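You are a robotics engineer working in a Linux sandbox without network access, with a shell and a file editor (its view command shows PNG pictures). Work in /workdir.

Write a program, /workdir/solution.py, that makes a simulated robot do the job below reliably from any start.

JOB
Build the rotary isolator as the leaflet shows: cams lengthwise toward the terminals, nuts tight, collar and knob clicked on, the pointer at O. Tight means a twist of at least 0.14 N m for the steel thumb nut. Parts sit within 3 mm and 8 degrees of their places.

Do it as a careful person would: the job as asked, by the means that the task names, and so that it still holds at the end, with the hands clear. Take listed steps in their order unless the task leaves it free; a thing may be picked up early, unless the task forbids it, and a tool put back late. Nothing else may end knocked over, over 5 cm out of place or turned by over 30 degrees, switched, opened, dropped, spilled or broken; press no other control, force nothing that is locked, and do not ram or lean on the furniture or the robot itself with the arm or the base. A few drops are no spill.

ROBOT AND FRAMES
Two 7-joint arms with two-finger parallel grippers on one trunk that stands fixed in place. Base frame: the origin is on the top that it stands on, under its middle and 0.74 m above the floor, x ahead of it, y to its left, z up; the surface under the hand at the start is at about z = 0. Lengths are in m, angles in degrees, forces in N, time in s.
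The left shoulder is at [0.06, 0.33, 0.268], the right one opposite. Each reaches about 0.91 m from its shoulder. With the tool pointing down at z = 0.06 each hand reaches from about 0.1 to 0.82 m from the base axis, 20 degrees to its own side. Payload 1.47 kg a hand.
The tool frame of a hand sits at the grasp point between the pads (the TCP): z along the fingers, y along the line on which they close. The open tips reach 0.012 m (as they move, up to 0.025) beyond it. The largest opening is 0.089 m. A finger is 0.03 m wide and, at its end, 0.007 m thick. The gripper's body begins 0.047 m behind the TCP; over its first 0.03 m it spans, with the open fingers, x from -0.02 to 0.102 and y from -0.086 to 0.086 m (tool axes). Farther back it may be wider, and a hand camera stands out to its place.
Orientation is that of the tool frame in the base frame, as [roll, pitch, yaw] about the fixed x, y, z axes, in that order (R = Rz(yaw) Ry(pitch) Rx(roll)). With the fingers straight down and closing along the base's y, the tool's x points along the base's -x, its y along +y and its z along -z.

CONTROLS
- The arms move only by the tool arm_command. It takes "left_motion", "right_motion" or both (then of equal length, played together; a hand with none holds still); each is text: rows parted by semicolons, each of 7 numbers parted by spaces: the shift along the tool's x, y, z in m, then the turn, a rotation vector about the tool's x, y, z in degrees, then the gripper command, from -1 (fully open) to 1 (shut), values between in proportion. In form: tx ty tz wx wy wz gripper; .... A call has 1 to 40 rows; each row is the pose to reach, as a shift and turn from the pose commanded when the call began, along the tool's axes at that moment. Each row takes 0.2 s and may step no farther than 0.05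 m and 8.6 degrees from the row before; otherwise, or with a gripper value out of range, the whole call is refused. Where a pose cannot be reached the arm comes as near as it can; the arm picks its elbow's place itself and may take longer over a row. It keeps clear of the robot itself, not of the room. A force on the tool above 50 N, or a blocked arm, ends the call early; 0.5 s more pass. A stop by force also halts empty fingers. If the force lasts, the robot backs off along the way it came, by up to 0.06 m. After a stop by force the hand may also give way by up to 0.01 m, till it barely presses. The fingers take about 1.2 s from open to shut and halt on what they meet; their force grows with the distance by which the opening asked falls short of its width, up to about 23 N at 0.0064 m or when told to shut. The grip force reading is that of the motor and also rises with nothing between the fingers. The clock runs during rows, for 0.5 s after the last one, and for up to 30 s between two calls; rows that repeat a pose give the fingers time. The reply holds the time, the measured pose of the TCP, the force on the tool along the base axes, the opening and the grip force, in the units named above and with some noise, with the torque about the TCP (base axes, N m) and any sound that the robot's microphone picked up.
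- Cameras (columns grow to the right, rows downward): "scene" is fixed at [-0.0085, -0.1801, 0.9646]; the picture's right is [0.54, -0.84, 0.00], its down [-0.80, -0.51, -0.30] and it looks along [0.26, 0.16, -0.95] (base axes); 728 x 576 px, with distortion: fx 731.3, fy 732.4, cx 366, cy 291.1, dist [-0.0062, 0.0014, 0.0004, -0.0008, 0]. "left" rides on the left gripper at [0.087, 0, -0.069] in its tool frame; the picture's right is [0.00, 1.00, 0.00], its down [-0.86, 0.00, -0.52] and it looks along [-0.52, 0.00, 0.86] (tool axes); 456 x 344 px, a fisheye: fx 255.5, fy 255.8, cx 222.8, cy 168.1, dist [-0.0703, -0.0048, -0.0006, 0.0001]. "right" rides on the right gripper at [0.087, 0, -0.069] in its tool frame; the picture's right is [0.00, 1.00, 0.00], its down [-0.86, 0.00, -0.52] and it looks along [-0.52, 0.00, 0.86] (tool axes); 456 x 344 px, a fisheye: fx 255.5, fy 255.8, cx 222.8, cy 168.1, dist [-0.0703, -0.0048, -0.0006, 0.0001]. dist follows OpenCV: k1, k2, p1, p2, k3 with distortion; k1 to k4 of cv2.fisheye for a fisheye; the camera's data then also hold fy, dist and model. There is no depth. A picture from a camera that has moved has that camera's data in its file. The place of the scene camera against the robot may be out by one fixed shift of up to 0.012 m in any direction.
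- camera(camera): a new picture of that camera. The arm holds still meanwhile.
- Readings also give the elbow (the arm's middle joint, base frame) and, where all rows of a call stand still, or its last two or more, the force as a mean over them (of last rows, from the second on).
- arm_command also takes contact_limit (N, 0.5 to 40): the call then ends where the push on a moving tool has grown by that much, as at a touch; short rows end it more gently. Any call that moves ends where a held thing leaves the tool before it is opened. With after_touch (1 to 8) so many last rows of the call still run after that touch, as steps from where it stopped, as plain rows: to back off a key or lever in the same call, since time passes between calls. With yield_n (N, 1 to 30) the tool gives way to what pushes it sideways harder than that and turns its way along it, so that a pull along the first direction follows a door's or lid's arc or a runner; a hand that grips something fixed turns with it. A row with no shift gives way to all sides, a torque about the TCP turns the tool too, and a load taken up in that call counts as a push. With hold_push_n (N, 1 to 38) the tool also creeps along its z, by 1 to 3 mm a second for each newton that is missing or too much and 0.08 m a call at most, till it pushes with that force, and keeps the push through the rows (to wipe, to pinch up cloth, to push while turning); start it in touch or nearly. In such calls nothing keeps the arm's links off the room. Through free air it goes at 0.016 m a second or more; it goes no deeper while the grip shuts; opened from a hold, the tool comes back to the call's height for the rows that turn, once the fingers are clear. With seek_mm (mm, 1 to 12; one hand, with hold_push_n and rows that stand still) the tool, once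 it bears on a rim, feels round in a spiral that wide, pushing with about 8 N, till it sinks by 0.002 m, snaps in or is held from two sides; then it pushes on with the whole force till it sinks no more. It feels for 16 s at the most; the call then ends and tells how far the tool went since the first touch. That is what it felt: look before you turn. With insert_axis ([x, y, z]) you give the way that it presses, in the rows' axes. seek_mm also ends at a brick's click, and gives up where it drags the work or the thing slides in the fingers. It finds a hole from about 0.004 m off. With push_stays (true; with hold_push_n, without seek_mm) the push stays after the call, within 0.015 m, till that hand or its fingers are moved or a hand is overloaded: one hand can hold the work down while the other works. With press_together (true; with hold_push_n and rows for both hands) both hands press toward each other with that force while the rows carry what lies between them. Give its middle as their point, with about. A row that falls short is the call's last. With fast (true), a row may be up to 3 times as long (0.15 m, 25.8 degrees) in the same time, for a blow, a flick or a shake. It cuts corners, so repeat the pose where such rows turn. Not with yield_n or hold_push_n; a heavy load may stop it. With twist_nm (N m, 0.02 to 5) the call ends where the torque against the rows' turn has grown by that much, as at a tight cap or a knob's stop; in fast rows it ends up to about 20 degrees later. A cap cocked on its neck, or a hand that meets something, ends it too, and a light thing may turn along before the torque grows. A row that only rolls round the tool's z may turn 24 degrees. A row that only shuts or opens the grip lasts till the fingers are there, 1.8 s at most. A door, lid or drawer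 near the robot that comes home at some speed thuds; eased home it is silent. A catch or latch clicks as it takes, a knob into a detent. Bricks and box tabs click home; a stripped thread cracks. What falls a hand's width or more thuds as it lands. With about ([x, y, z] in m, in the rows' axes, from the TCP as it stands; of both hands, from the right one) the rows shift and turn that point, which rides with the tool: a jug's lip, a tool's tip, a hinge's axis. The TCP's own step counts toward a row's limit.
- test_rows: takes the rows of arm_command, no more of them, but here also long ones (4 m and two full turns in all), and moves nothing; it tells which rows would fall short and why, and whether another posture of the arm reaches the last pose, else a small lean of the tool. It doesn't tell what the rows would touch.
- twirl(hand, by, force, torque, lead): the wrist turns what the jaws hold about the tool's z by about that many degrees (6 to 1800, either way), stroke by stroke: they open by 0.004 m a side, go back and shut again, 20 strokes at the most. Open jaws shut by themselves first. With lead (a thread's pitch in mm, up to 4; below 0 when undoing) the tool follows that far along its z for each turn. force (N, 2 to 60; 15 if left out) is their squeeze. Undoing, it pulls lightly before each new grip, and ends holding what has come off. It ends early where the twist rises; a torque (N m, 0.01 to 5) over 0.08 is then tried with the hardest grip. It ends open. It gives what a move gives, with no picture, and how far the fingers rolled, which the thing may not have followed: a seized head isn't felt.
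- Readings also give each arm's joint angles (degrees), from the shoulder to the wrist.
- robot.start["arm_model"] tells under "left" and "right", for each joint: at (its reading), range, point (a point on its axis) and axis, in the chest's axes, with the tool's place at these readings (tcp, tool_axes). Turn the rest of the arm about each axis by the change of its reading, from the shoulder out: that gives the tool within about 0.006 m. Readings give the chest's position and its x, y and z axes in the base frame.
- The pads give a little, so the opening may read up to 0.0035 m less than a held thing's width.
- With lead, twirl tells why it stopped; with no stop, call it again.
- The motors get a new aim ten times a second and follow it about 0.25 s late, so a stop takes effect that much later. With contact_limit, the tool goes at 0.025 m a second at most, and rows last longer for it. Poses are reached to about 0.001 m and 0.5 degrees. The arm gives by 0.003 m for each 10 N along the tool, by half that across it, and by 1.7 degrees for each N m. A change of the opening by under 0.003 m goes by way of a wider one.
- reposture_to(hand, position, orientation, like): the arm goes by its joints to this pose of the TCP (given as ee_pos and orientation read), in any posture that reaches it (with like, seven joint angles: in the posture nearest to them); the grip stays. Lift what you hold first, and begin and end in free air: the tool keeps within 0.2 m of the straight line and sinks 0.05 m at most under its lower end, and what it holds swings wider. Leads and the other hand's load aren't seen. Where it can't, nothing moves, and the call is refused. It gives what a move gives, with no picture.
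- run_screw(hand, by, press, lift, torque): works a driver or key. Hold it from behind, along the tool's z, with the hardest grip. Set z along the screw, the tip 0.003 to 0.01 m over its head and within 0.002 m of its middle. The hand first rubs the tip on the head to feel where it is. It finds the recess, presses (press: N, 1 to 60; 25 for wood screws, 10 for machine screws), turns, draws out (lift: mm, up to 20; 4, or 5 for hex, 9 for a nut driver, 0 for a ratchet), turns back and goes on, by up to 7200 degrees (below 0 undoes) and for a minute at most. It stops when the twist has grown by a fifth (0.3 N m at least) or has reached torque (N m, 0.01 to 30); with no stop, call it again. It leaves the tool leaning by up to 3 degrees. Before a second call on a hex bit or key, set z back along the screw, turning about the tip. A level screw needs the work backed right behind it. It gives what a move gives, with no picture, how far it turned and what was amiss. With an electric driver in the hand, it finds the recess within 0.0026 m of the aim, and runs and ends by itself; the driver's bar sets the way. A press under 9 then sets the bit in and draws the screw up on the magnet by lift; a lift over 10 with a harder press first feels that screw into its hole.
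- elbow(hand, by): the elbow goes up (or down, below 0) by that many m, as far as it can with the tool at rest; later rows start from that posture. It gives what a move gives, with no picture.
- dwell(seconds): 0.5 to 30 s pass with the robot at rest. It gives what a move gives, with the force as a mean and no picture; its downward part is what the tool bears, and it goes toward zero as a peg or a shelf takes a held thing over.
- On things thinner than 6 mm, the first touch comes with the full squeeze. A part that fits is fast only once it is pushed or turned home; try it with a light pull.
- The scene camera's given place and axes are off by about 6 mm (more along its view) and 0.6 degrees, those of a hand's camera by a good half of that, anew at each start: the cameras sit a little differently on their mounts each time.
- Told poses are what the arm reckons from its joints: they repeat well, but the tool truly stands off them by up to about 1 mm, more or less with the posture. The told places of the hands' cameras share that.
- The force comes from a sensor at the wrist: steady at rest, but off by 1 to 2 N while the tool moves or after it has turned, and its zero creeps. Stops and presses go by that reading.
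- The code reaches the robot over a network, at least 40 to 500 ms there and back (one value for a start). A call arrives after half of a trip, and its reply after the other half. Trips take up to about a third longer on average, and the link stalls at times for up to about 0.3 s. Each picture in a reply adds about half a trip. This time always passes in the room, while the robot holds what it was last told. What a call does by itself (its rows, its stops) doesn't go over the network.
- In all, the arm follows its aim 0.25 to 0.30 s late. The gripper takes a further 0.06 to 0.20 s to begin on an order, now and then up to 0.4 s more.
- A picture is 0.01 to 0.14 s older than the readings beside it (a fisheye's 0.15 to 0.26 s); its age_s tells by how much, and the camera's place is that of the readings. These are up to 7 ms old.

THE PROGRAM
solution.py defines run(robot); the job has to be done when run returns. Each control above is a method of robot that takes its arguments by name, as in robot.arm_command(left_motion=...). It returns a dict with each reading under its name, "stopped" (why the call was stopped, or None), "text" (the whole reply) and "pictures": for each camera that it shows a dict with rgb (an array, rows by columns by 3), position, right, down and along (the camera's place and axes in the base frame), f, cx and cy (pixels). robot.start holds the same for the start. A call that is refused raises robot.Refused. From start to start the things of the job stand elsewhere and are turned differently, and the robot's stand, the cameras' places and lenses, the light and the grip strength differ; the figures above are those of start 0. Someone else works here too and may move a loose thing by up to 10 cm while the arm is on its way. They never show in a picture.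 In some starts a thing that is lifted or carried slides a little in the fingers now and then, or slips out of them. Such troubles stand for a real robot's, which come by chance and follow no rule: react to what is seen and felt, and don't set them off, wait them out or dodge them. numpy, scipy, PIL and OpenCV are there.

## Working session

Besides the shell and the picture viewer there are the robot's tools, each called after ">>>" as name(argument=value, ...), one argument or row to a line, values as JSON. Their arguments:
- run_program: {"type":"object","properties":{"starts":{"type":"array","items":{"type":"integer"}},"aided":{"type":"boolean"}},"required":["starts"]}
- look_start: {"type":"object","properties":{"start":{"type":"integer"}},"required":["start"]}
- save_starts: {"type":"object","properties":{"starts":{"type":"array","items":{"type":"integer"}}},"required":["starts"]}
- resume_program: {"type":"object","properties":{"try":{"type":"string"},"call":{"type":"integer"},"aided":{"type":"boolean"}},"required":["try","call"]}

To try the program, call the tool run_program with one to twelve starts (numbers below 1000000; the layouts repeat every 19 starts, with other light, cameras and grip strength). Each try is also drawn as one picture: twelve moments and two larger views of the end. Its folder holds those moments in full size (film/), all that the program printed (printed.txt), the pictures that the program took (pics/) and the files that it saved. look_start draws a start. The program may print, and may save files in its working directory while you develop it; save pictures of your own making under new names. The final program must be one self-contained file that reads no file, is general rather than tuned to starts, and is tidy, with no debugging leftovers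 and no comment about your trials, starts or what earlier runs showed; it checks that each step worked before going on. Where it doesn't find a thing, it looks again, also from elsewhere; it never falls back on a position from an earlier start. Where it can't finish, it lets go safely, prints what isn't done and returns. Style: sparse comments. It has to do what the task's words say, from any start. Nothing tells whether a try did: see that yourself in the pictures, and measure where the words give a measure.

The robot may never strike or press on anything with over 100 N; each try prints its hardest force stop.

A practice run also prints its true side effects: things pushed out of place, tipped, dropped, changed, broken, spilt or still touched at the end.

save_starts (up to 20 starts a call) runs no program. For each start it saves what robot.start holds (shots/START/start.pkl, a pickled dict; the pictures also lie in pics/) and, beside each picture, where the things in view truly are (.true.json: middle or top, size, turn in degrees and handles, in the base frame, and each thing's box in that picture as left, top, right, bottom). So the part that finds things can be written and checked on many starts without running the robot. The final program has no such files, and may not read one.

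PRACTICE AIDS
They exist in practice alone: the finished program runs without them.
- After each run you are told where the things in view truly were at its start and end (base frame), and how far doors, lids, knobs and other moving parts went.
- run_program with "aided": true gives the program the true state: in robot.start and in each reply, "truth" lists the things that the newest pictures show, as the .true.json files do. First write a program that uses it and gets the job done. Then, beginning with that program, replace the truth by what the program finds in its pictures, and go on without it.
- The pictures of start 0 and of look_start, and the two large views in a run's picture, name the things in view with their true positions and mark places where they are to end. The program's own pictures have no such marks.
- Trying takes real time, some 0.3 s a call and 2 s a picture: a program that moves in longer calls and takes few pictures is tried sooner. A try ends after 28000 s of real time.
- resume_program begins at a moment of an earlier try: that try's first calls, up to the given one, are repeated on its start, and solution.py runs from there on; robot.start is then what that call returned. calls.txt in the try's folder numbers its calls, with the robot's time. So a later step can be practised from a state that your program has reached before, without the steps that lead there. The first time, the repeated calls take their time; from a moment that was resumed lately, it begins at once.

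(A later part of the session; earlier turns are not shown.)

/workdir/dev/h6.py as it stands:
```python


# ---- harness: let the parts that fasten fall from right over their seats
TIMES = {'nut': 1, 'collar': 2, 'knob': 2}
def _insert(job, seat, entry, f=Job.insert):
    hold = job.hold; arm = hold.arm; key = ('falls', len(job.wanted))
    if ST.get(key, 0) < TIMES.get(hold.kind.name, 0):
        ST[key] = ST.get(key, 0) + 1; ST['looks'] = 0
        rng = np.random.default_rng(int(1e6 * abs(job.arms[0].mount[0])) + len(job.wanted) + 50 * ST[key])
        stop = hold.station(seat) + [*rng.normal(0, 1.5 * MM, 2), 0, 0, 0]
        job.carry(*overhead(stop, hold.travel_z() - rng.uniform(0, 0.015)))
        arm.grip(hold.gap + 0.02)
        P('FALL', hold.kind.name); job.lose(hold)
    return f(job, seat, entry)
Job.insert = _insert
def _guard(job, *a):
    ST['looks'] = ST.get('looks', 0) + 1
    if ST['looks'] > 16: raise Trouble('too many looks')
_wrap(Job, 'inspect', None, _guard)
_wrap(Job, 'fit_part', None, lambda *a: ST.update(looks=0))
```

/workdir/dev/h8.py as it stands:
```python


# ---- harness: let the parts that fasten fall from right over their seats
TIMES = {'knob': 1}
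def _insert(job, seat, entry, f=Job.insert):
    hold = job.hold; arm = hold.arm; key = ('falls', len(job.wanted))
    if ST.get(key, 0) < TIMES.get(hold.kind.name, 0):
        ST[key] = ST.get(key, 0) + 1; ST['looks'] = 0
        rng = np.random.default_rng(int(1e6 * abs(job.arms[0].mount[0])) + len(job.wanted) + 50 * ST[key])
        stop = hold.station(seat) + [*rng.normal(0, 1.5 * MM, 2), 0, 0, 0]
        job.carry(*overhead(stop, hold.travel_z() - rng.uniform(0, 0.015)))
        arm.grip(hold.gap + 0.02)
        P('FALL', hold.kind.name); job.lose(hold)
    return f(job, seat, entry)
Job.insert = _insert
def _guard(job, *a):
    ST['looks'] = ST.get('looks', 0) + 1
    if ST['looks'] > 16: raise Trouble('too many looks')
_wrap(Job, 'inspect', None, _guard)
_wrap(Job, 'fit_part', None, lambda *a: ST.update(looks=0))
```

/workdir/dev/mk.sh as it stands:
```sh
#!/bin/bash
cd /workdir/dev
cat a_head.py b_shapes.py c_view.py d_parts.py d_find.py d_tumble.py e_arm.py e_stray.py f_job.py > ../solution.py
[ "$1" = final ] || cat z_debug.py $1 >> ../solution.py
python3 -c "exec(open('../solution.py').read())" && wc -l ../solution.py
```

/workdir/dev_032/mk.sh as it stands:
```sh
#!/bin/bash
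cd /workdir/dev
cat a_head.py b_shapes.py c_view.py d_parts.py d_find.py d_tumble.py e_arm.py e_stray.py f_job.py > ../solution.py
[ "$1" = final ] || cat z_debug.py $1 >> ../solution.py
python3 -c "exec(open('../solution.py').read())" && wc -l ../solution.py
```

```bash
cd /workdir/dev; sed -n '/def insert/,/def fit_part/p' f_job.py; sed -e "s/^TIMES = .*/TIMES = {'knob': 1}/" h6.py > h8.py; ./mk.sh h8.py
```

```text
    def insert(self, seat, entry):
        hold = self.hold
        self.carry(*overhead(hold.station(seat), hold.travel_z()))
        if not hold.watch():
            hold.first_sight = None
            raise Again("the %s turned in the fingers" % hold.kind.name)
        stop = hold.station(seat)
        self.carry(raised(stop, stop[2] + entry - seat[2] + 5 * MM), within=0.7 * MM)
        self.drive_home(seat)

    def drive_home(self, seat):
        hold = self.hold
        if hold.shape is NUT:
            self.screw(seat)
        elif hold.shape.marks:
            self.click(seat)
        else:
            # Any lower, and the fingers' links would come down on the studs.
            short = 0.031 + finger_reach(hold.gap) - hold.station(seat)[2] if hold.shape is CAM else 0
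            self.work_down(seat + [0, 0, max(0.5 * MM, short), 0, 0, 0])
        self.release(hold.arm, 6 * MM)

    def is_seated(self, arm, shape, seat):
        for twist in (0, 60, -60):
            if twist:
                stop = station(seat, arm.outward(seat) + twist, TRAVEL_Z + 0.015)
                arm.go(stop, opening=FULL_GAP)
            pose, score = fit(shape, [arm.look()], seat, (1 * MM, 1 * MM, 3 * MM, 3, 0, 0), others=self.bench.fixed)
            # Glare makes a dark part look smaller, and so lower, than it is.
            if score > (0.42 if shape is KNOB else 0.5) and distance(pose, seat) < 3 * MM and -6 * MM < (pose - seat)[2] < 3 * MM:
                return True
        return False

    def retake(self, hold, seat):
        """Grips a part again that has fallen right onto its seat, but is not fast; tells whether it had."""
        arm, perch, hold.slide = hold.arm, seat.copy(), 0.0
        perch[2] = THREAD_START if hold.shape is NUT else seat[2] + 1.5 * MM
        stop = hold.station(perch)
        arm.go(raised(stop, hold.travel_z()), opening=FULL_GAP)
        if not self.is_seated(arm, hold.shape, perch):
            return False
        arm.go(raised(stop, hold.travel_z()), opening=hold.gap + 12 * MM, within=0.7 * MM)
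        if not arm.feel(stop, 5):
            arm.grip(0)
            if abs(arm.gap - hold.gap) < 2.5 * MM:
                self.hold, self.astray = hold, None
                return True
        self.release(arm, 7 * MM)
        return False

    def try_fitting(self, kind, across, height, entry):
        self.let_go()
        for arm in self.arms:
            arm.rise()
        self.pick(kind)
        hold, seat = self.hold, self.seat_for(across, height)
        arm, shape = hold.arm, hold.shape
        fastens = shape is NUT or shape.marks
        try:
            self.insert(seat, entry * MM)
        except Slipped:
            # The part may have fallen right into its place.
            miss = np.inf if self.astray is None else distance(self.astray, seat)
            if fastens and miss < 30 * MM and self.retake(hold, seat):
                self.drive_home(seat)
            elif fastens or miss > 8 * MM:
                raise
        if not self.is_seated(arm, shape, seat):
            self.astray = seat[:3]
            raise (Trouble if fastens else Again)("the %s is not seen in its place" % kind.name)
        self.astray = None
        self.bench.fixed.append((shape, seat))

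    def fit_part(self, name, *place):
1951 ../solution.py
```

>>> run_program(
  starts=[59,60,61,62,63,64,65,66,67,68,69,70],
  aided=true,
)

```text
start 59: the program ran to its end; ended at 1198 s after 567 calls; force stops 0; side effects: none; picture: runs/036_start59/film.png
truly, at the start (base frame, m): square spindle middle [0.415, 0.005, 0.046], turned -90.0 degrees; brown contact wafer middle [0.434, 0.337, 0.007], turned -3.0 degrees; white cam middle [0.311, -0.057, 0.007], turned -70.0 degrees; black contact wafer middle [0.183, 0.244, 0.007], turned -7.0 degrees; white cam middle [0.242, 0.001, 0.007], turned -73.0 degrees; grey contact wafer middle [0.448, 0.105, 0.007], turned -95.0 degrees; white cam middle [0.207, -0.116, 0.007], turned -143.0 degrees; top plate middle [0.188, 0.127, 0.004], turned 101.0 degrees; brass bush middle [0.099, 0.032, 0.008], turned 171.0 degrees; steel thumb nut middle [0.352, 0.016, 0.007], turned 64.0 degrees; steel thumb nut middle [0.314, -0.186, 0.007], turned -121.0 degrees; orange collar middle [0.411, -0.065, 0.011], turned -148.0 degrees; red pointer knob middle [0.389, -0.156, 0.016], turned -53.0 degrees; detent hub middle [0.325, 0.12, 0.012], turned to 0.0 degrees (shut 0.0, open 90.0); leaflet middle [0.61, 0.031, 0.133], turned -91.0 degrees; red lead middle [0.342, -0.28, 0.003]
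truly, at the end (base frame, m): square spindle middle [0.325, 0.12, 0.05], turned -90.0 degrees; brown contact wafer middle [0.325, 0.12, 0.027], turned -90.0 degrees; black contact wafer middle [0.325, 0.12, 0.041], turned -90.0 degrees; grey contact wafer middle [0.325, 0.12, 0.055], turned -90.0 degrees; top plate middle [0.325, 0.12, 0.066], turned 90.0 degrees; brass bush middle [0.325, 0.12, 0.07], turned 72.0 degrees; steel thumb nut middle [0.325, 0.158, 0.077], turned 43.0 degrees; steel thumb nut middle [0.325, 0.082, 0.077], turned -80.0 degrees; orange collar middle [0.325, 0.12, 0.081], turned -89.0 degrees; red pointer knob middle [0.325, 0.12, 0.097], turned -90.0 degrees; yellow plug middle [0.223, -0.402, 0.006], turned -90.0 degrees; yellow plug middle [0.223, -0.354, 0.006], turned -90.0 degrees; yellow lead middle [0.342, -0.378, 0.003]; red plug middle [0.223, -0.304, 0.006], turned -90.0 degrees; red lead middle [0.342, -0.28, 0.003]; red plug middle [0.223, -0.256, 0.006], turned -90.0 degrees
truly, parts that move: detent hub turns from 0 (shut) to 90 (open) degrees: 0 at the start, 0 to 0 on the way, 0 at the end
The isolator is built.

start 60: the program ran to its end; ended at 804 s after 480 calls; force stops 0; side effects: none; picture: runs/036_start60/film.png
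truly, at the start (base frame, m): square spindle middle [0.415, 0.005, 0.046], turned -90.0 degrees; brown contact wafer middle [0.325, 0.426, 0.007], turned 120.0 degrees; white cam middle [0.261, 0.016, 0.007], turned -51.0 degrees; black contact wafer middle [0.19, 0.111, 0.007], turned 24.0 degrees; white cam middle [0.228, -0.061, 0.007], turned -139.0 degrees; grey contact wafer middle [0.257, 0.255, 0.007], turned -75.0 degrees; white cam middle [0.074, -0.075, 0.007], turned 113.0 degrees; top plate middle [0.439, 0.195, 0.004], turned 91.0 degrees; brass bush middle [0.11, 0.209, 0.008], turned -104.0 degrees; steel thumb nut middle [0.395, 0.051, 0.007], turned 176.0 degrees; steel thumb nut middle [0.274, -0.195, 0.007], turned 119.0 degrees; orange collar middle [0.407, -0.074, 0.011], turned -7.0 degrees; red pointer knob middle [0.392, -0.207, 0.016], turned 0.0 degrees; leaflet middle [0.607, 0.057, 0.133], turned -87.0 degrees; detent hub middle [0.325, 0.12, 0.012], turned to 0.0 degrees (shut 0.0, open 90.0); red lead middle [0.342, -0.28, 0.003]
truly, at the end (base frame, m): square spindle middle [0.325, 0.12, 0.05], turned -91.0 degrees; brown contact wafer middle [0.325, 0.12, 0.027], turned 90.0 degrees; black contact wafer middle [0.325, 0.12, 0.041], turned -90.0 degrees; grey contact wafer middle [0.325, 0.12, 0.055], turned 90.0 degrees; top plate middle [0.325, 0.12, 0.066], turned 90.0 degrees; brass bush middle [0.325, 0.12, 0.07], turned -140.0 degrees; steel thumb nut middle [0.325, 0.082, 0.077], turned 109.0 degrees; steel thumb nut middle [0.325, 0.158, 0.077], turned 155.0 degrees; orange collar middle [0.325, 0.12, 0.081], turned -90.0 degrees; red pointer knob middle [0.325, 0.12, 0.097], turned -90.0 degrees; yellow plug middle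 [0.223, -0.402, 0.006], turned -90.0 degrees; yellow plug middle [0.223, -0.354, 0.006], turned -90.0 degrees; yellow lead middle [0.342, -0.378, 0.003]; red plug middle [0.223, -0.304, 0.006], turned -90.0 degrees; red lead middle [0.342, -0.28, 0.003]; red plug middle [0.223, -0.256, 0.006], turned -90.0 degrees
truly, parts that move: detent hub turns from 0 (shut) to 90 (open) degrees: 0 at the start, 0 to 0 on the way, 0 at the end
The isolator is built.

start 61: the program ran to its end; ended at 630 s after 417 calls; force stops 16, the hardest at 60 N; side effects: none; picture: runs/036_start61/film.png
truly, at the start (base frame, m): square spindle middle [0.415, -0.145, 0.046], turned -90.0 degrees; brown contact wafer middle [0.341, 0.168, 0.007], turned 68.0 degrees; white cam middle [0.35, -0.175, 0.007], turned -97.0 degrees; black contact wafer middle [0.16, 0.155, 0.007], turned 33.0 degrees; white cam middle [0.185, -0.135, 0.007], turned -107.0 degrees; grey contact wafer middle [0.154, 0.008, 0.007], turned -9.0 degrees; white cam middle [0.126, -0.187, 0.007], turned -112.0 degrees; top plate middle [0.433, -0.028, 0.004], turned 85.0 degrees; brass bush middle [0.156, -0.06, 0.008], turned -93.0 degrees; steel thumb nut middle [0.269, -0.165, 0.007], turned -101.0 degrees; steel thumb nut middle [0.129, -0.239, 0.007], turned 58.0 degrees; orange collar middle [0.36, -0.286, 0.011], turned 178.0 degrees; red pointer knob middle [0.361, -0.361, 0.016], turned 122.0 degrees; red lead middle [0.342, -0.43, 0.003]; yellow lead middle [0.342, -0.528, 0.003]; detent hub middle [0.325, -0.03, 0.012], turned to 0.0 degrees (shut 0.0, open 90.0)
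truly, at the end (base frame, m): square spindle middle [0.325, -0.03, 0.05], turned -90.0 degrees; brown contact wafer middle [0.325, -0.03, 0.027], turned 90.0 degrees; black contact wafer middle [0.325, -0.03, 0.041], turned 90.0 degrees; grey contact wafer middle [0.325, -0.03, 0.055], turned 90.0 degrees; white cam middle [0.325, -0.03, 0.055], turned -90.0 degrees; top plate middle [0.396, -0.002, 0.004], turned 92.0 degrees; brass bush middle [0.156, -0.06, 0.008], turned -93.0 degrees; steel thumb nut middle [0.269, -0.165, 0.007], turned -101.0 degrees; steel thumb nut middle [0.129, -0.239, 0.007], turned 58.0 degrees; orange collar middle [0.36, -0.286, 0.011], turned 178.0 degrees; red pointer knob middle [0.361, -0.361, 0.016], turned 122.0 degrees; red plug middle [0.223, -0.406, 0.006], turned -90.0 degrees; red plug middle [0.223, -0.454, 0.006], turned -90.0 degrees; red lead middle [0.342, -0.43, 0.003]; yellow plug middle [0.223, -0.504, 0.006], turned -90.0 degrees; yellow lead middle [0.342, -0.528, 0.003]
truly, parts that move: detent hub turns from 0 (shut) to 90 (open) degrees: 0 at the start, 0 to 0 on the way, -0 at the end
Trying again: the top plate slipped out of the fingers.
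Stopped: the top plate could not be picked up. Not done: top plate, bush, nut, nut, collar, knob.

start 62: the program ran to its end; ended at 1426 s after 732 calls; force stops 0; side effects: none; picture: runs/036_start62/film.png
truly, at the start (base frame, m): square spindle middle [0.415, -0.195, 0.046], turned -90.0 degrees; brown contact wafer middle [0.414, 0.11, 0.007], turned 122.0 degrees; white cam middle [0.184, -0.28, 0.007], turned -145.0 degrees; black contact wafer middle [0.152, 0.183, 0.007], turned 72.0 degrees; white cam middle [0.158, -0.204, 0.007], turned 43.0 degrees; grey contact wafer middle [0.427, -0.025, 0.007], turned -172.0 degrees; white cam middle [0.181, -0.342, 0.007], turned 118.0 degrees; top plate middle [0.232, 0.047, 0.004], turned -161.0 degrees; brass bush middle [0.277, 0.119, 0.008], turned -32.0 degrees; steel thumb nut middle [0.294, -0.262, 0.007], turned -135.0 degrees; steel thumb nut middle [0.363, -0.268, 0.007], turned -17.0 degrees; orange collar middle [0.452, -0.273, 0.011], turned 30.0 degrees; red pointer knob middle [0.5, -0.417, 0.016], turned 145.0 degrees; leaflet middle [0.614, -0.097, 0.133], turned -88.0 degrees; detent hub middle [0.325, -0.08, 0.012], turned to 0.0 degrees (shut 0.0, open 90.0); red lead middle [0.342, -0.48, 0.003]
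truly, at the end (base frame, m): square spindle middle [0.325, -0.08, 0.05], turned -90.0 degrees; brown contact wafer middle [0.325, -0.08, 0.027], turned 90.0 degrees; black contact wafer middle [0.325, -0.08, 0.041], turned 90.0 degrees; grey contact wafer middle [0.325, -0.08, 0.055], turned -90.0 degrees; top plate middle [0.325, -0.08, 0.066], turned 90.0 degrees; brass bush middle [0.325, -0.08, 0.07], turned -85.0 degrees; steel thumb nut middle [0.325, -0.118, 0.077], turned -144.0 degrees; steel thumb nut middle [0.325, -0.042, 0.077], turned -123.0 degrees; orange collar middle [0.325, -0.08, 0.081], turned -89.0 degrees; red pointer knob middle [0.325, -0.08, 0.097], turned -91.0 degrees; red plug middle [0.223, -0.456, 0.006], turned -90.0 degrees; red plug middle [0.223, -0.504, 0.006], turned -90.0 degrees; red lead middle [0.342, -0.48, 0.003]; yellow plug middle [0.223, -0.554, 0.006], turned -90.0 degrees; yellow lead middle [0.342, -0.578, 0.003]; yellow plug middle [0.223, -0.602, 0.006], turned -90.0 degrees
truly, parts that move: detent hub turns from 0 (shut) to 90 (open) degrees: 0 at the start, 0 to 0 on the way, 0 at the end
Trying again: the nut slipped out of the fingers.
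Trying again: the nut slipped out of the fingers.
The isolator is built.

start 63: the program ran to its end; ended at 1005 s after 509 calls; force stops 0; side effects: none; picture: runs/036_start63/film.png
truly, at the start (base frame, m): square spindle middle [0.365, -0.145, 0.046], turned -90.0 degrees; brown contact wafer middle [0.419, 0.19, 0.007], turned 2.0 degrees; white cam middle [0.164, -0.159, 0.007], turned 160.0 degrees; black contact wafer middle [0.101, 0.214, 0.007], turned 57.0 degrees; white cam middle [0.083, -0.089, 0.007], turned -134.0 degrees; grey contact wafer middle [0.253, 0.217, 0.007], turned 24.0 degrees; white cam middle [0.227, -0.346, 0.007], turned 165.0 degrees; top plate middle [0.131, 0.065, 0.004], turned -164.0 degrees; brass bush middle [0.224, -0.145, 0.008], turned 106.0 degrees; steel thumb nut middle [0.208, -0.203, 0.007], turned -66.0 degrees; steel thumb nut middle [0.206, -0.271, 0.007], turned -44.0 degrees; orange collar middle [0.302, -0.268, 0.011], turned -36.0 degrees; red pointer knob middle [0.407, -0.266, 0.016], turned 123.0 degrees; leaflet middle [0.557, -0.116, 0.133], turned -88.0 degrees; detent hub middle [0.275, -0.03, 0.012], turned to 0.0 degrees (shut 0.0, open 90.0); red lead middle [0.292, -0.43, 0.003]
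truly, at the end (base frame, m): square spindle middle [0.275, -0.03, 0.05], turned -90.0 degrees; brown contact wafer middle [0.275, -0.03, 0.027], turned -90.0 degrees; black contact wafer middle [0.275, -0.03, 0.041], turned 90.0 degrees; grey contact wafer middle [0.275, -0.03, 0.055], turned -90.0 degrees; white cam middle [0.275, -0.03, 0.055], turned -90.0 degrees; top plate middle [0.275, -0.03, 0.066], turned 90.0 degrees; brass bush middle [0.275, -0.03, 0.07], turned -163.0 degrees; steel thumb nut middle [0.275, 0.008, 0.077], turned -46.0 degrees; orange collar middle [0.275, -0.03, 0.081], turned -90.0 degrees; red pointer knob middle [0.275, -0.03, 0.097], turned -90.0 degrees; red lead middle [0.292, -0.43, 0.003]; red plug middle [0.173, -0.406, 0.006], turned -90.0 degrees; red plug middle [0.173, -0.454, 0.006], turned -90.0 degrees; yellow lead middle [0.292, -0.528, 0.003]; yellow plug middle [0.173, -0.504, 0.006], turned -90.0 degrees; yellow plug middle [0.173, -0.552, 0.006], turned -90.0 degrees
truly, parts that move: detent hub turns from 0 (shut) to 90 (open) degrees: 0 at the start, 0 to 0 on the way, 0 at the end
The isolator is built.

start 64: the program ran to its end; ended at 700 s after 447 calls; force stops 0; side effects: none; picture: runs/036_start64/film.png
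truly, at the start (base frame, m): square spindle middle [0.415, -0.045, 0.046], turned -90.0 degrees; brown contact wafer middle [0.495, 0.35, 0.007], turned 141.0 degrees; white cam middle [0.16, 0.025, 0.007], turned -100.0 degrees; black contact wafer middle [0.228, 0.225, 0.007], turned 153.0 degrees; white cam middle [0.182, -0.093, 0.007], turned -6.0 degrees; grey contact wafer middle [0.3, 0.376, 0.007], turned -88.0 degrees; white cam middle [0.12, -0.244, 0.007], turned 100.0 degrees; top plate middle [0.442, 0.078, 0.004], turned 16.0 degrees; brass bush middle [0.224, 0.07, 0.008], turned 99.0 degrees; steel thumb nut middle [0.371, -0.136, 0.007], turned 135.0 degrees; steel thumb nut middle [0.349, -0.243, 0.007], turned 175.0 degrees; orange collar middle [0.282, -0.049, 0.011], turned -113.0 degrees; red pointer knob middle [0.423, -0.262, 0.016], turned -37.0 degrees; yellow lead middle [0.342, -0.428, 0.003]; red lead middle [0.342, -0.33, 0.003]; wiring chart middle [0.559, -0.64, 0.133], turned -90.0 degrees
truly, at the end (base frame, m): square spindle middle [0.325, 0.07, 0.05], turned -90.0 degrees; brown contact wafer middle [0.325, 0.07, 0.027], turned 90.0 degrees; black contact wafer middle [0.325, 0.07, 0.041], turned 90.0 degrees; grey contact wafer middle [0.325, 0.07, 0.055], turned 90.0 degrees; top plate middle [0.325, 0.07, 0.066], turned 90.0 degrees; brass bush middle [0.325, 0.07, 0.07], turned 99.0 degrees; steel thumb nut middle [0.325, 0.108, 0.077], turned 178.0 degrees; steel thumb nut middle [0.325, 0.032, 0.077], turned -136.0 degrees; orange collar middle [0.325, 0.07, 0.081], turned -90.0 degrees; red pointer knob middle [0.325, 0.07, 0.097], turned -90.0 degrees; yellow plug middle [0.223, -0.404, 0.006], turned -90.0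 degrees; yellow plug middle [0.223, -0.452, 0.006], turned -90.0 degrees; yellow lead middle [0.342, -0.428, 0.003]; red plug middle [0.223, -0.354, 0.006], turned -90.0 degrees; red lead middle [0.342, -0.33, 0.003]; red plug middle [0.223, -0.306, 0.006], turned -90.0 degrees
truly, parts that move: detent hub turns from 0 (shut) to 90 (open) degrees: 0 at the start, 0 to 0 on the way, 0 at the end
The isolator is built.

start 65: the program ran to its end; ended at 885 s after 433 calls; force stops 0; side effects: none; picture: runs/036_start65/film.png
truly, at the start (base frame, m): square spindle middle [0.415, -0.145, 0.046], turned -90.0 degrees; brown contact wafer middle [0.454, 0.183, 0.007], turned 86.0 degrees; white cam middle [0.25, -0.112, 0.007], turned 131.0 degrees; black contact wafer middle [0.172, 0.133, 0.007], turned -70.0 degrees; white cam middle [0.134, -0.13, 0.007], turned -90.0 degrees; grey contact wafer middle [0.284, 0.128, 0.007], turned 22.0 degrees; white cam middle [0.236, -0.279, 0.007], turned -47.0 degrees; top plate middle [0.177, -0.039, 0.004], turned 87.0 degrees; brass bush middle [0.407, -0.082, 0.008], turned -46.0 degrees; steel thumb nut middle [0.359, -0.163, 0.007], turned -140.0 degrees; steel thumb nut middle [0.307, -0.363, 0.007], turned 74.0 degrees; orange collar middle [0.34, -0.251, 0.011], turned 58.0 degrees; red pointer knob middle [0.369, -0.367, 0.016], turned -141.0 degrees; leaflet middle [0.573, -0.102, 0.133], turned -84.0 degrees; detent hub middle [0.325, -0.03, 0.012], turned to 0.0 degrees (shut 0.0, open 90.0); red lead middle [0.342, -0.43, 0.003]
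truly, at the end (base frame, m): square spindle middle [0.325, -0.03, 0.05], turned -90.0 degrees; brown contact wafer middle [0.325, -0.03, 0.027], turned -90.0 degrees; white cam middle [0.325, -0.03, 0.055], turned -90.0 degrees; black contact wafer middle [0.325, -0.03, 0.041], turned -90.0 degrees; grey contact wafer middle [0.325, -0.03, 0.055], turned -90.0 degrees; top plate middle [0.325, -0.03, 0.066], turned 90.0 degrees; brass bush middle [0.325, -0.03, 0.07], turned -65.0 degrees; steel thumb nut middle [0.325, 0.008, 0.077], turned -99.0 degrees; steel thumb nut middle [0.325, -0.068, 0.077], turned 152.0 degrees; orange collar middle [0.325, -0.03, 0.081], turned -89.0 degrees; red pointer knob middle [0.325, -0.03, 0.097], turned -90.0 degrees; red plug middle [0.223, -0.406, 0.006], turned -90.0 degrees; red plug middle [0.223, -0.454, 0.006], turned -90.0 degrees; red lead middle [0.342, -0.43, 0.003]; yellow plug middle [0.223, -0.504, 0.006], turned -90.0 degrees; yellow lead middle [0.342, -0.528, 0.003]
truly, parts that move: detent hub turns from 0 (shut) to 90 (open) degrees: 0 at the start, 0 to 0 on the way, 0 at the end
Stopped: the knob is not seen in its place. Not done: knob.

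start 66: the program ran to its end; ended at 896 s after 508 calls; force stops 0; side effects: none; picture: runs/036_start66/film.png
truly, at the start (base frame, m): square spindle middle [0.365, -0.045, 0.046], turned -90.0 degrees; brown contact wafer middle [0.418, 0.265, 0.007], turned -35.0 degrees; white cam middle [0.193, -0.05, 0.007], turned 65.0 degrees; black contact wafer middle [0.073, 0.199, 0.007], turned -58.0 degrees; white cam middle [0.102, -0.041, 0.007], turned 34.0 degrees; grey contact wafer middle [0.255, 0.263, 0.007], turned -55.0 degrees; white cam middle [0.102, -0.171, 0.007], turned 132.0 degrees; top plate middle [0.136, 0.065, 0.004], turned 86.0 degrees; brass bush middle [0.35, 0.059, 0.008], turned 167.0 degrees; steel thumb nut middle [0.281, -0.066, 0.007], turned -56.0 degrees; steel thumb nut middle [0.228, -0.227, 0.007], turned -49.0 degrees; orange collar middle [0.363, -0.158, 0.011], turned -112.0 degrees; red pointer knob middle [0.375, -0.263, 0.016], turned -3.0 degrees; leaflet middle [0.536, -0.014, 0.133], turned -88.0 degrees; red lead middle [0.292, -0.33, 0.003]; detent hub middle [0.275, 0.07, 0.012], turned to 0.0 degrees (shut 0.0, open 90.0)
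truly, at the end (base frame, m): square spindle middle [0.275, 0.07, 0.05], turned -91.0 degrees; brown contact wafer middle [0.275, 0.07, 0.027], turned 90.0 degrees; black contact wafer middle [0.275, 0.07, 0.041], turned -90.0 degrees; grey contact wafer middle [0.275, 0.07, 0.055], turned -90.0 degrees; top plate middle [0.275, 0.07, 0.066], turned 90.0 degrees; brass bush middle [0.275, 0.07, 0.07], turned 76.0 degrees; steel thumb nut middle [0.275, 0.108, 0.077], turned -33.0 degrees; orange collar middle [0.275, 0.07, 0.081], turned -90.0 degrees; red pointer knob middle [0.275, 0.07, 0.097], turned -90.0 degrees; yellow lead middle [0.292, -0.428, 0.003]; yellow plug middle [0.173, -0.404, 0.006], turned -90.0 degrees; red lead middle [0.292, -0.33, 0.003]; yellow plug middle [0.173, -0.452, 0.006], turned -90.0 degrees; red plug middle [0.173, -0.354, 0.006], turned -90.0 degrees; red plug middle [0.173, -0.306, 0.006], turned -90.0 degrees; wiring chart middle [0.509, -0.64, 0.133], turned -90.0 degrees
truly, parts that move: detent hub turns from 0 (shut) to 90 (open) degrees: 0 at the start, 0 to 0 on the way, 0 at the end
The isolator is built.

start 67: the program ran to its end; ended at 1536 s after 808 calls; force stops 0; side effects: none; picture: runs/036_start67/film.png
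truly, at the start (base frame, m): square spindle middle [0.415, -0.145, 0.046], turned -90.0 degrees; brown contact wafer middle [0.403, 0.213, 0.007], turned -69.0 degrees; white cam middle [0.241, -0.173, 0.007], turned 25.0 degrees; black contact wafer middle [0.213, 0.092, 0.007], turned -139.0 degrees; white cam middle [0.147, -0.174, 0.007], turned -4.0 degrees; grey contact wafer middle [0.277, 0.226, 0.007], turned 167.0 degrees; white cam middle [0.242, -0.262, 0.007], turned -144.0 degrees; top plate middle [0.187, -0.039, 0.004], turned 59.0 degrees; brass bush middle [0.427, 0.038, 0.008], turned 170.0 degrees; steel thumb nut middle [0.348, -0.172, 0.007], turned 148.0 degrees; steel thumb nut middle [0.226, -0.356, 0.007], turned -50.0 degrees; orange collar middle [0.416, -0.219, 0.011], turned 22.0 degrees; red pointer knob middle [0.453, -0.316, 0.016], turned 160.0 degrees; leaflet middle [0.601, -0.023, 0.133], turned -83.0 degrees; detent hub middle [0.325, -0.03, 0.012], turned to 0.0 degrees (shut 0.0, open 90.0); red lead middle [0.342, -0.43, 0.003]
truly, at the end (base frame, m): brown contact wafer middle [0.325, -0.03, 0.027], turned -90.0 degrees; black contact wafer middle [0.325, -0.03, 0.041], turned -90.0 degrees; grey contact wafer middle [0.325, -0.03, 0.055], turned 90.0 degrees; top plate middle [0.325, -0.03, 0.066], turned 90.0 degrees; steel thumb nut middle [0.325, -0.068, 0.077], turned -160.0 degrees; steel thumb nut middle [0.325, 0.008, 0.077], turned 17.0 degrees; orange collar middle [0.325, -0.03, 0.081], turned -90.0 degrees; red pointer knob middle [0.325, -0.03, 0.097], turned -89.0 degrees; red plug middle [0.223, -0.406, 0.006], turned -90.0 degrees; red plug middle [0.223, -0.454, 0.006], turned -90.0 degrees; red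 lead middle [0.342, -0.43, 0.003]; yellow plug middle [0.223, -0.504, 0.006], turned -90.0 degrees; yellow lead middle [0.342, -0.528, 0.003]; yellow plug middle [0.223, -0.552, 0.006], turned -90.0 degrees; red scrap tray middle [0.14, 0.63, 0.015], turned -90.0 degrees
truly, parts that move: detent hub turns from 0 (shut) to 90 (open) degrees: 0 at the start, 0 to 0 on the way, 0 at the end
Trying again: the collar did not click on.
Trying again: the knob slipped out of the fingers.
The isolator is built.

start 68: the program ran to its end; ended at 852 s after 480 calls; force stops 0; side effects: none; picture: runs/036_start68/film.png
truly, at the start (base frame, m): square spindle middle [0.415, 0.005, 0.046], turned -90.0 degrees; brown contact wafer middle [0.422, 0.106, 0.007], turned 82.0 degrees; white cam middle [0.28, -0.016, 0.007], turned 124.0 degrees; black contact wafer middle [0.121, 0.215, 0.007], turned -73.0 degrees; white cam middle [0.143, -0.017, 0.007], turned 92.0 degrees; grey contact wafer middle [0.189, 0.071, 0.007], turned -57.0 degrees; white cam middle [0.153, -0.203, 0.007], turned -178.0 degrees; top plate middle [0.329, 0.295, 0.004], turned -103.0 degrees; brass bush middle [0.2, -0.013, 0.008], turned -127.0 degrees; steel thumb nut middle [0.423, -0.097, 0.007], turned -46.0 degrees; steel thumb nut middle [0.312, -0.198, 0.007], turned -156.0 degrees; orange collar middle [0.342, -0.013, 0.011], turned -91.0 degrees; red pointer knob middle [0.516, -0.166, 0.016], turned 146.0 degrees; detent hub middle [0.325, 0.12, 0.012], turned to 0.0 degrees (shut 0.0, open 90.0); leaflet middle [0.587, 0.11, 0.133], turned -94.0 degrees; red lead middle [0.342, -0.28, 0.003]
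truly, at the end (base frame, m): square spindle middle [0.325, 0.12, 0.05], turned -90.0 degrees; brown contact wafer middle [0.325, 0.12, 0.027], turned 89.0 degrees; black contact wafer middle [0.325, 0.12, 0.041], turned -90.0 degrees; grey contact wafer middle [0.325, 0.119, 0.055], turned -90.0 degrees; top plate middle [0.325, 0.12, 0.066], turned 90.0 degrees; brass bush middle [0.325, 0.12, 0.07], turned -143.0 degrees; steel thumb nut middle [0.325, 0.158, 0.077], turned -51.0 degrees; steel thumb nut middle [0.325, 0.082, 0.077], turned -116.0 degrees; orange collar middle [0.325, 0.12, 0.081], turned -90.0 degrees; red pointer knob middle [0.325, 0.12, 0.097], turned -90.0 degrees; yellow plug middle [0.223, -0.402, 0.006], turned -90.0 degrees; yellow plug middle [0.223, -0.354, 0.006], turned -90.0 degrees; yellow lead middle [0.342, -0.378, 0.003]; red plug middle [0.223, -0.304, 0.006], turned -90.0 degrees; red lead middle [0.342, -0.28, 0.003]; red plug middle [0.223, -0.256, 0.006], turned -90.0 degrees
truly, parts that move: detent hub turns from 0 (shut) to 90 (open) degrees: 0 at the start, 0 to 0 on the way, 0 at the end
The isolator is built.

start 69: the program ran to its end; ended at 809 s after 470 calls; force stops 0; side effects: none; picture: runs/036_start69/film.png
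truly, at the start (base frame, m): square spindle middle [0.415, -0.095, 0.046], turned -90.0 degrees; brown contact wafer middle [0.197, 0.057, 0.007], turned 153.0 degrees; white cam middle [0.132, -0.041, 0.007], turned -128.0 degrees; black contact wafer middle [0.172, 0.237, 0.007], turned -71.0 degrees; white cam middle [0.217, -0.129, 0.007], turned 18.0 degrees; grey contact wafer middle [0.426, 0.247, 0.007], turned 86.0 degrees; white cam middle [0.249, -0.267, 0.007], turned 40.0 degrees; top plate middle [0.447, 0.031, 0.004], turned -64.0 degrees; brass bush middle [0.48, -0.274, 0.008], turned -176.0 degrees; steel thumb nut middle [0.294, -0.21, 0.007], turned -5.0 degrees; steel thumb nut middle [0.323, -0.307, 0.007], turned 143.0 degrees; orange collar middle [0.425, -0.179, 0.011], turned -61.0 degrees; red pointer knob middle [0.417, -0.295, 0.016], turned 102.0 degrees; detent hub middle [0.325, 0.02, 0.012], turned to 0.0 degrees (shut 0.0, open 90.0); leaflet middle [0.615, -0.007, 0.133], turned -89.0 degrees; red lead middle [0.342, -0.38, 0.003]
truly, at the end (base frame, m): square spindle middle [0.325, 0.02, 0.05], turned -90.0 degrees; brown contact wafer middle [0.325, 0.02, 0.027], turned 90.0 degrees; white cam middle [0.325, 0.02, 0.055], turned -90.0 degrees; black contact wafer middle [0.325, 0.02, 0.041], turned -90.0 degrees; grey contact wafer middle [0.325, 0.02, 0.055], turned 90.0 degrees; top plate middle [0.325, 0.02, 0.066], turned -90.0 degrees; steel thumb nut middle [0.325, -0.018, 0.077], turned 33.0 degrees; steel thumb nut middle [0.325, 0.058, 0.077], turned -146.0 degrees; orange collar middle [0.325, 0.02, 0.081], turned -89.0 degrees; red pointer knob middle [0.325, 0.02, 0.097], turned -89.0 degrees; red plug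 middle [0.223, -0.404, 0.006], turned -90.0 degrees; yellow plug middle [0.223, -0.454, 0.006], turned -90.0 degrees; red plug middle [0.223, -0.356, 0.006], turned -90.0 degrees; red lead middle [0.342, -0.38, 0.003]; yellow plug middle [0.223, -0.502, 0.006], turned -90.0 degrees; yellow lead middle [0.342, -0.478, 0.003]
truly, parts that move: detent hub turns from 0 (shut) to 90 (open) degrees: 0 at the start, 0 to 0 on the way, 0 at the end
The isolator is built.

start 70: the program ran to its end; ended at 859 s after 494 calls; force stops 0; side effects: none; picture: runs/036_start70/film.png
truly, at the start (base frame, m): square spindle middle [0.365, -0.045, 0.046], turned -90.0 degrees; brown contact wafer middle [0.444, 0.351, 0.007], turned 168.0 degrees; white cam middle [0.149, -0.084, 0.007], turned 19.0 degrees; black contact wafer middle [0.026, 0.217, 0.007], turned -47.0 degrees; white cam middle [0.132, -0.018, 0.007], turned -174.0 degrees; grey contact wafer middle [0.275, 0.286, 0.007], turned -82.0 degrees; white cam middle [0.215, -0.235, 0.007], turned -134.0 degrees; top plate middle [0.401, 0.047, 0.004], turned 81.0 degrees; brass bush middle [0.143, 0.095, 0.008], turned -95.0 degrees; steel thumb nut middle [0.25, -0.075, 0.007], turned -135.0 degrees; steel thumb nut middle [0.271, -0.162, 0.007], turned 19.0 degrees; orange collar middle [0.374, -0.16, 0.011], turned -72.0 degrees; red pointer knob middle [0.425, -0.306, 0.016], turned -170.0 degrees; leaflet middle [0.557, 0.029, 0.133], turned -87.0 degrees; detent hub middle [0.275, 0.07, 0.012], turned to 0.0 degrees (shut 0.0, open 90.0); red lead middle [0.292, -0.33, 0.003]
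truly, at the end (base frame, m): square spindle middle [0.275, 0.07, 0.05], turned -90.0 degrees; brown contact wafer middle [0.275, 0.071, 0.027], turned 90.0 degrees; black contact wafer middle [0.275, 0.07, 0.041], turned 90.0 degrees; grey contact wafer middle [0.275, 0.07, 0.055], turned -90.0 degrees; top plate middle [0.275, 0.07, 0.066], turned 90.0 degrees; brass bush middle [0.275, 0.07, 0.07], turned -111.0 degrees; steel thumb nut middle [0.275, 0.108, 0.077], turned -87.0 degrees; steel thumb nut middle [0.275, 0.032, 0.077], turned 44.0 degrees; orange collar middle [0.275, 0.07, 0.081], turned -90.0 degrees; red pointer knob middle [0.275, 0.07, 0.097], turned -90.0 degrees; yellow lead middle [0.292, -0.428, 0.003]; yellow plug middle [0.173, -0.404, 0.006], turned -90.0 degrees; red lead middle [0.292, -0.33, 0.003]; yellow plug middle [0.173, -0.452, 0.006], turned -90.0 degrees; red plug middle [0.173, -0.354, 0.006], turned -90.0 degrees; red plug middle [0.173, -0.306, 0.006], turned -90.0 degrees
truly, parts that move: detent hub turns from 0 (shut) to 90 (open) degrees: 0 at the start, 0 to 0 on the way, 0 at the end
The isolator is built.
```

```bash
cd /workdir/runs; for s in 59 60 61 62 63 64 65 66 67 68 69 70; do echo "=== $s"; grep -E "PRINT|FAILED|HALTED|REFUSED|INSPECT|STRAY|SEIZE|AT REST|FALL|end;|AFTER" 036_start$s/out.txt | cut -c1-200 | head -24; done
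```

```text
=== 59
[553 1171] FALL knob
[565 1190] PRINT The isolator is built.
[567 1198] end; real 2234 s, 92 pictures
=== 60
[466 783] FALL knob
[478 798] PRINT The isolator is built.
[480 804] end; real 1431 s, 93 pictures
=== 61
[230 336] HALTED ('the right hand was stopped on its way',)
[234 341] PRINT Trying again: the top plate slipped out of the fingers.
[255 388] INSPECT top plate [392.   11.7  10. ] spread 39 -> [395.8  -3.    3.7] tilt 1 match 1.29 score 1.29 mat 1 views 3 z [165, 165, 114] truth d [0.2 1.  0.3] tilt 0
[255 388] AT REST [396.1  -3.3   0. ] [91.8  0.   0. ]
[260 400] HALTED ('the left hand was stopped on its way',)
[268 412] HALTED ('the right hand was stopped on its way',)
[274 417] HALTED ('the right hand was stopped on its way',)
[280 422] HALTED ('the right hand was stopped on its way',)
[286 427] HALTED ('the right hand was stopped on its way',)
[307 464] INSPECT top plate [399.1  -0.7  10. ] spread 39 -> [396.   -2.1   5. ] tilt 1 match 1.21 score 1.21 mat 1 views 3 z [155, 125, 184] truth d [-0.   0.1 -1. ] tilt 0
[307 464] AT REST [396.1  -2.    0. ] [92.5  0.   0. ]
[312 479] HALTED ('the right hand was stopped on its way',)
[318 484] HALTED ('the right hand was stopped on its way',)
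[325 495] HALTED ('the left hand was stopped on its way',)
[331 500] HALTED ('the left hand was stopped on its way',)
[337 504] HALTED ('the left hand was stopped on its way',)
[358 539] INSPECT top plate [399.3  -4.5  10. ] spread 39 -> [396.   -3.2   3.7] tilt 0 match 1.26 score 1.26 mat 1 views 3 z [165, 165, 165] truth d [-0.   1.2  0.3] tilt 0
[358 539] AT REST [396.   -3.3   0. ] [91.8  0.   0. ]
[363 552] HALTED ('the left hand was stopped on its way',)
[369 557] HALTED ('the left hand was stopped on its way',)
[375 561] HALTED ('the left hand was stopped on its way',)
[381 566] HALTED ('the left hand was stopped on its way',)
[387 571] HALTED ('the left hand was stopped on its way',)
[408 606] INSPECT top plate [399.5  -4.3  10. ] spread 39 -> [396.3  -2.9   4.6] tilt 2 match 1.21 score 1.21 mat 1 views 3 z [164, 165, 165] truth d [-0.3  0.9 -0.6] tilt 0
=== 62
[324 499] PRINT Trying again: the nut slipped out of the fingers.
[327 501] AFTER DROP truth [ 363. -268.] z[0.0, 0.014] yaw -17.0 tilt 0
[344 547] INSPECT nut [ 323.1 -373.3   10. ] spread 22 -> [ 324.4 -373.6    8. ] tilt 178 match 0.77 score 0.77 mat 1 views 3 z [61, 61, 61] truth d [-0.4  0.6 -1. ] tilt 180
[345 547] STRAY PLAN right cost 27.9 [ 326.3 -378.4   29.1] [-68.  12.] wrist -58 w 22 o 39 NUT
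[350 570] SEIZE True gap 0.0218 upright lean -166 J [-45.2 -23.9  29.7 159.2  26.4  53.   31.6]
[377 635] INSPECT nut [ 318.9 -383.6   10. ] spread 22 -> [ 321.1 -382.6   11.9] tilt 93 match 0.49 score 0.49 mat 1 views 3 z [60, 61, 61] truth d [-1.1 -0.4 -0.9] tilt 90
[378 635] STRAY PLAN right cost 4.9 [ 321.5 -395.8   29.1] [-88.4  12. ] wrist -74 w 22 o 39 NUT
[383 660] SEIZE True gap 0.0218 upright lean -81 J [-26.6 -23.9   5.7 162.5  18.2  47.4  54. ]
[410 723] INSPECT nut [ 321.  -398.9   10. ] spread 22 -> [ 320.9 -399.1    8. ] tilt 2 match 0.69 score 0.69 mat 1 views 3 z [61, 61, 61] truth d [ 0.1  0.1 -1. ] tilt 0
[411 723] STRAY PLAN right cost 1.4 [ 320.9 -399.1   26.6] [36.8  0. ] wrist 52 w 22 o 39 NUT
[416 751] SEIZE True gap 0.0218 upright lean -2 J [  3.1 -29.6 -20.5 166.  -14.8  42.8 -40.7]
[442 809] INSPECT nut [ 319.6 -399.3   10. ] spread 22 -> [ 321.  -399.9    7.8] tilt 1 match 0.71 score 0.71 mat 1 views 3 z [61, 62, 61] truth d [-0.  -0.1 -0.8] tilt 0
[443 809] STRAY PLAN right cost 1.5 [ 321.  -399.9   26.6] [-13.8   0. ] wrist 1 w 22 o 39 NUT
[451 837] PRINT Trying again: the nut slipped out of the fingers.
[454 839] AFTER DROP truth [ 319. -401.] z[0.0, 0.014] yaw 121.0 tilt 0
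[471 884] INSPECT nut [ 318.  -400.7   10. ] spread 22 -> [ 319.2 -401.5    8.1] tilt 2 match 0.70 score 0.70 mat 1 views 3 z [61, 61, 61] truth d [-0.2  0.5 -1.1] tilt 0
[472 884] STRAY PLAN right cost 1.4 [ 319.2 -401.5   27.2] [315.5   0. ] wrist -29 w 22 o 39 NUT
[477 910] SEIZE True gap 0.0221 upright lean 2 J [ -8.7 -28.6  -7.6 166.6  -5.6  41.9  33.2]
[503 968] INSPECT nut [ 319.9 -399.2   10. ] spread 22 -> [ 320.3 -399.7    7.9] tilt 1 match 0.67 score 0.67 mat 1 views 3 z [61, 61, 61] truth d [-0.3  0.7 -0.9] tilt 0
[504 968] STRAY PLAN right cost 1.4 [ 320.3 -399.7   26.6] [2.6 0. ] wrist 18 w 22 o 39 NUT
[509 994] SEIZE True gap 0.0221 upright lean 1 J [  4.2 -30.2 -22.1 166.2 -16.2  43.1  -6. ]
[535 1052] INSPECT nut [ 319.2 -400.    10. ] spread 22 -> [ 319.7 -399.8    7.7] tilt 1 match 0.71 score 0.71 mat 1 views 3 z [61, 61, 61] truth d [ 0.3 -0.2 -0.7] tilt 0
[535 1052] AT REST [ 320.4 -398.9    0. ] [0. 0. 0.]
[718 1405] FALL knob
=== 63
[162 328] GRAB FAILED black wafer z 41 [101.7 212.3   0. ] [56.7  0.   0. ] truth [101. 214.] z[0.0, 0.014] yaw 57.0 tilt 0
[494 980] FALL knob
[507 999] PRINT The isolator is built.
[509 1004] end; real 1628 s, 97 pictures
=== 64
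[433 681] FALL knob
[445 695] PRINT The isolator is built.
[447 700] end; real 1286 s, 86 pictures
=== 65
[219 421] GRAB FAILED bush z 145 [405.8 -84.4   0. ] [0. 0. 0.] truth [407. -82.] z[0.0, 0.015] yaw -46.0 tilt 0
[415 849] FALL knob
[431 879] PRINT Stopped: the knob is not seen in its place. Not done: knob.
[433 885] end; real 1477 s, 88 pictures
=== 66
[494 874] FALL knob
[506 890] PRINT The isolator is built.
[508 896] end; real 1518 s, 97 pictures
=== 67
[444 744] GRAB FAILED collar z 145 [ 415.5 -218.2    0. ] [106.8   0.    0. ] truth [ 416. -219.] z[0.0, 0.021] yaw 22.0 tilt 0
[462 772] PRINT Trying again: the collar did not click on.
[500 832] FALL knob
[510 848] PRINT Trying again: the knob slipped out of the fingers.
[538 908] INSPECT knob [228.4 -11.1  10. ] spread 28 -> [273.4 -38.1  19.8] tilt 146 match -0.17 score -0.17 mat 0 views 3 z [122, 122, 142] truth d [52.6  5.1 88.2] tilt 3
[555 952] INSPECT knob [326.7 -33.6 104.4] spread 45 -> [327.1 -33.3 108.1] tilt 4 match 0.29 score 0.29 mat 0 views 3 z [145, 145, 145] truth d [-1.1  0.3 -0.1] tilt 3
[572 998] INSPECT knob [327.1 -33.3 108.1] spread 10 -> [326.9 -33.2 108.1] tilt 5 match 0.29 score 0.29 mat 0 views 3 z [142, 142, 142] truth d [-0.9  0.2 -0.1] tilt 3
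[589 1042] INSPECT knob [325.6 -30.    0. ] spread 75 -> [326.8 -33.4 107.9] tilt 4 match 0.28 score 0.28 mat 0 views 3 z [144, 145, 144] truth d [-0.8  0.4  0.1] tilt 3
[606 1094] INSPECT knob [326.8 -33.4 107.9] spread 10 -> [327.2 -33.6 108.3] tilt 5 match 0.30 score 0.30 mat 0 views 3 z [142, 142, 142] truth d [-1.2  0.6 -0.3] tilt 3
[627 1140] INSPECT knob [469.  -39.5  10. ] spread 28 -> [501.  -16.7  23. ] tilt 86 match 0.00 score -0.42 mat 1 views 3 z [142, 152, 230] truth d [-175.   -16.3   85. ] tilt 3
[722 1318] INSPECT knob [ 415.4 -144.9    0. ] spread 35 -> [ 415.9 -143.6   34.5] tilt 126 match -0.14 score -0.14 mat 0 views 3 z [91, 82, 92] truth d [-89.9 110.6  73.5] tilt 3
[739 1363] INSPECT knob [325.6 -30.    0. ] spread 87 -> [327.  -33.5 108.2] tilt 4 match 0.30 score 0.30 mat 0 views 3 z [146, 146, 147] truth d [-1.   0.5 -0.2] tilt 3
[756 1420] INSPECT knob [327.  -33.5 108.2] spread 10 -> [326.5 -33.4 108. ] tilt 3 match 0.29 score 0.29 mat 0 views 3 z [142, 141, 142] truth d [-0.5  0.4  0. ] tilt 3
[757 1420] STRAY PLAN right cost 2.2 [327.2 -33.6 132.5] [117.8   0. ] wrist 70 w 38 o 60 KNOB
[762 1444] SEIZE True gap 0.0393 upright lean 5 J [ 13.7 -11.2  33.3 136.5   7.5  53.3 -76. ]
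[788 1500] INSPECT knob [216.4 -39.5  10. ] spread 28 -> [217.2 -39.8  17.7] tilt 5 match 0.75 score 0.75 mat 1 views 3 z [83, 82, 132] truth d [-1.2 -0.2 -1.7] tilt 0
[788 1500] AT REST [216.4 -39.9   0. ] [211.6   0.    0. ]
[807 1532] PRINT The isolator is built.
[808 1536] end; real 2293 s, 159 pictures
=== 68
[124 212] GRAB FAILED brown wafer z 48 [422.3 105.5   0. ] [81.9  0.   0. ] truth [419. 169.] z[0.0, 0.014] yaw 82.0 tilt 0
[466 828] FALL knob
[478 845] PRINT The isolator is built.
[480 852] end; real 1412 s, 92 pictures
=== 69
[455 786] FALL knob
[468 803] PRINT The isolator is built.
[470 808] end; real 1497 s, 87 pictures
=== 70
[480 838] FALL knob
[492 854] PRINT The isolator is built.
[494 859] end; real 1466 s, 94 pictures
```

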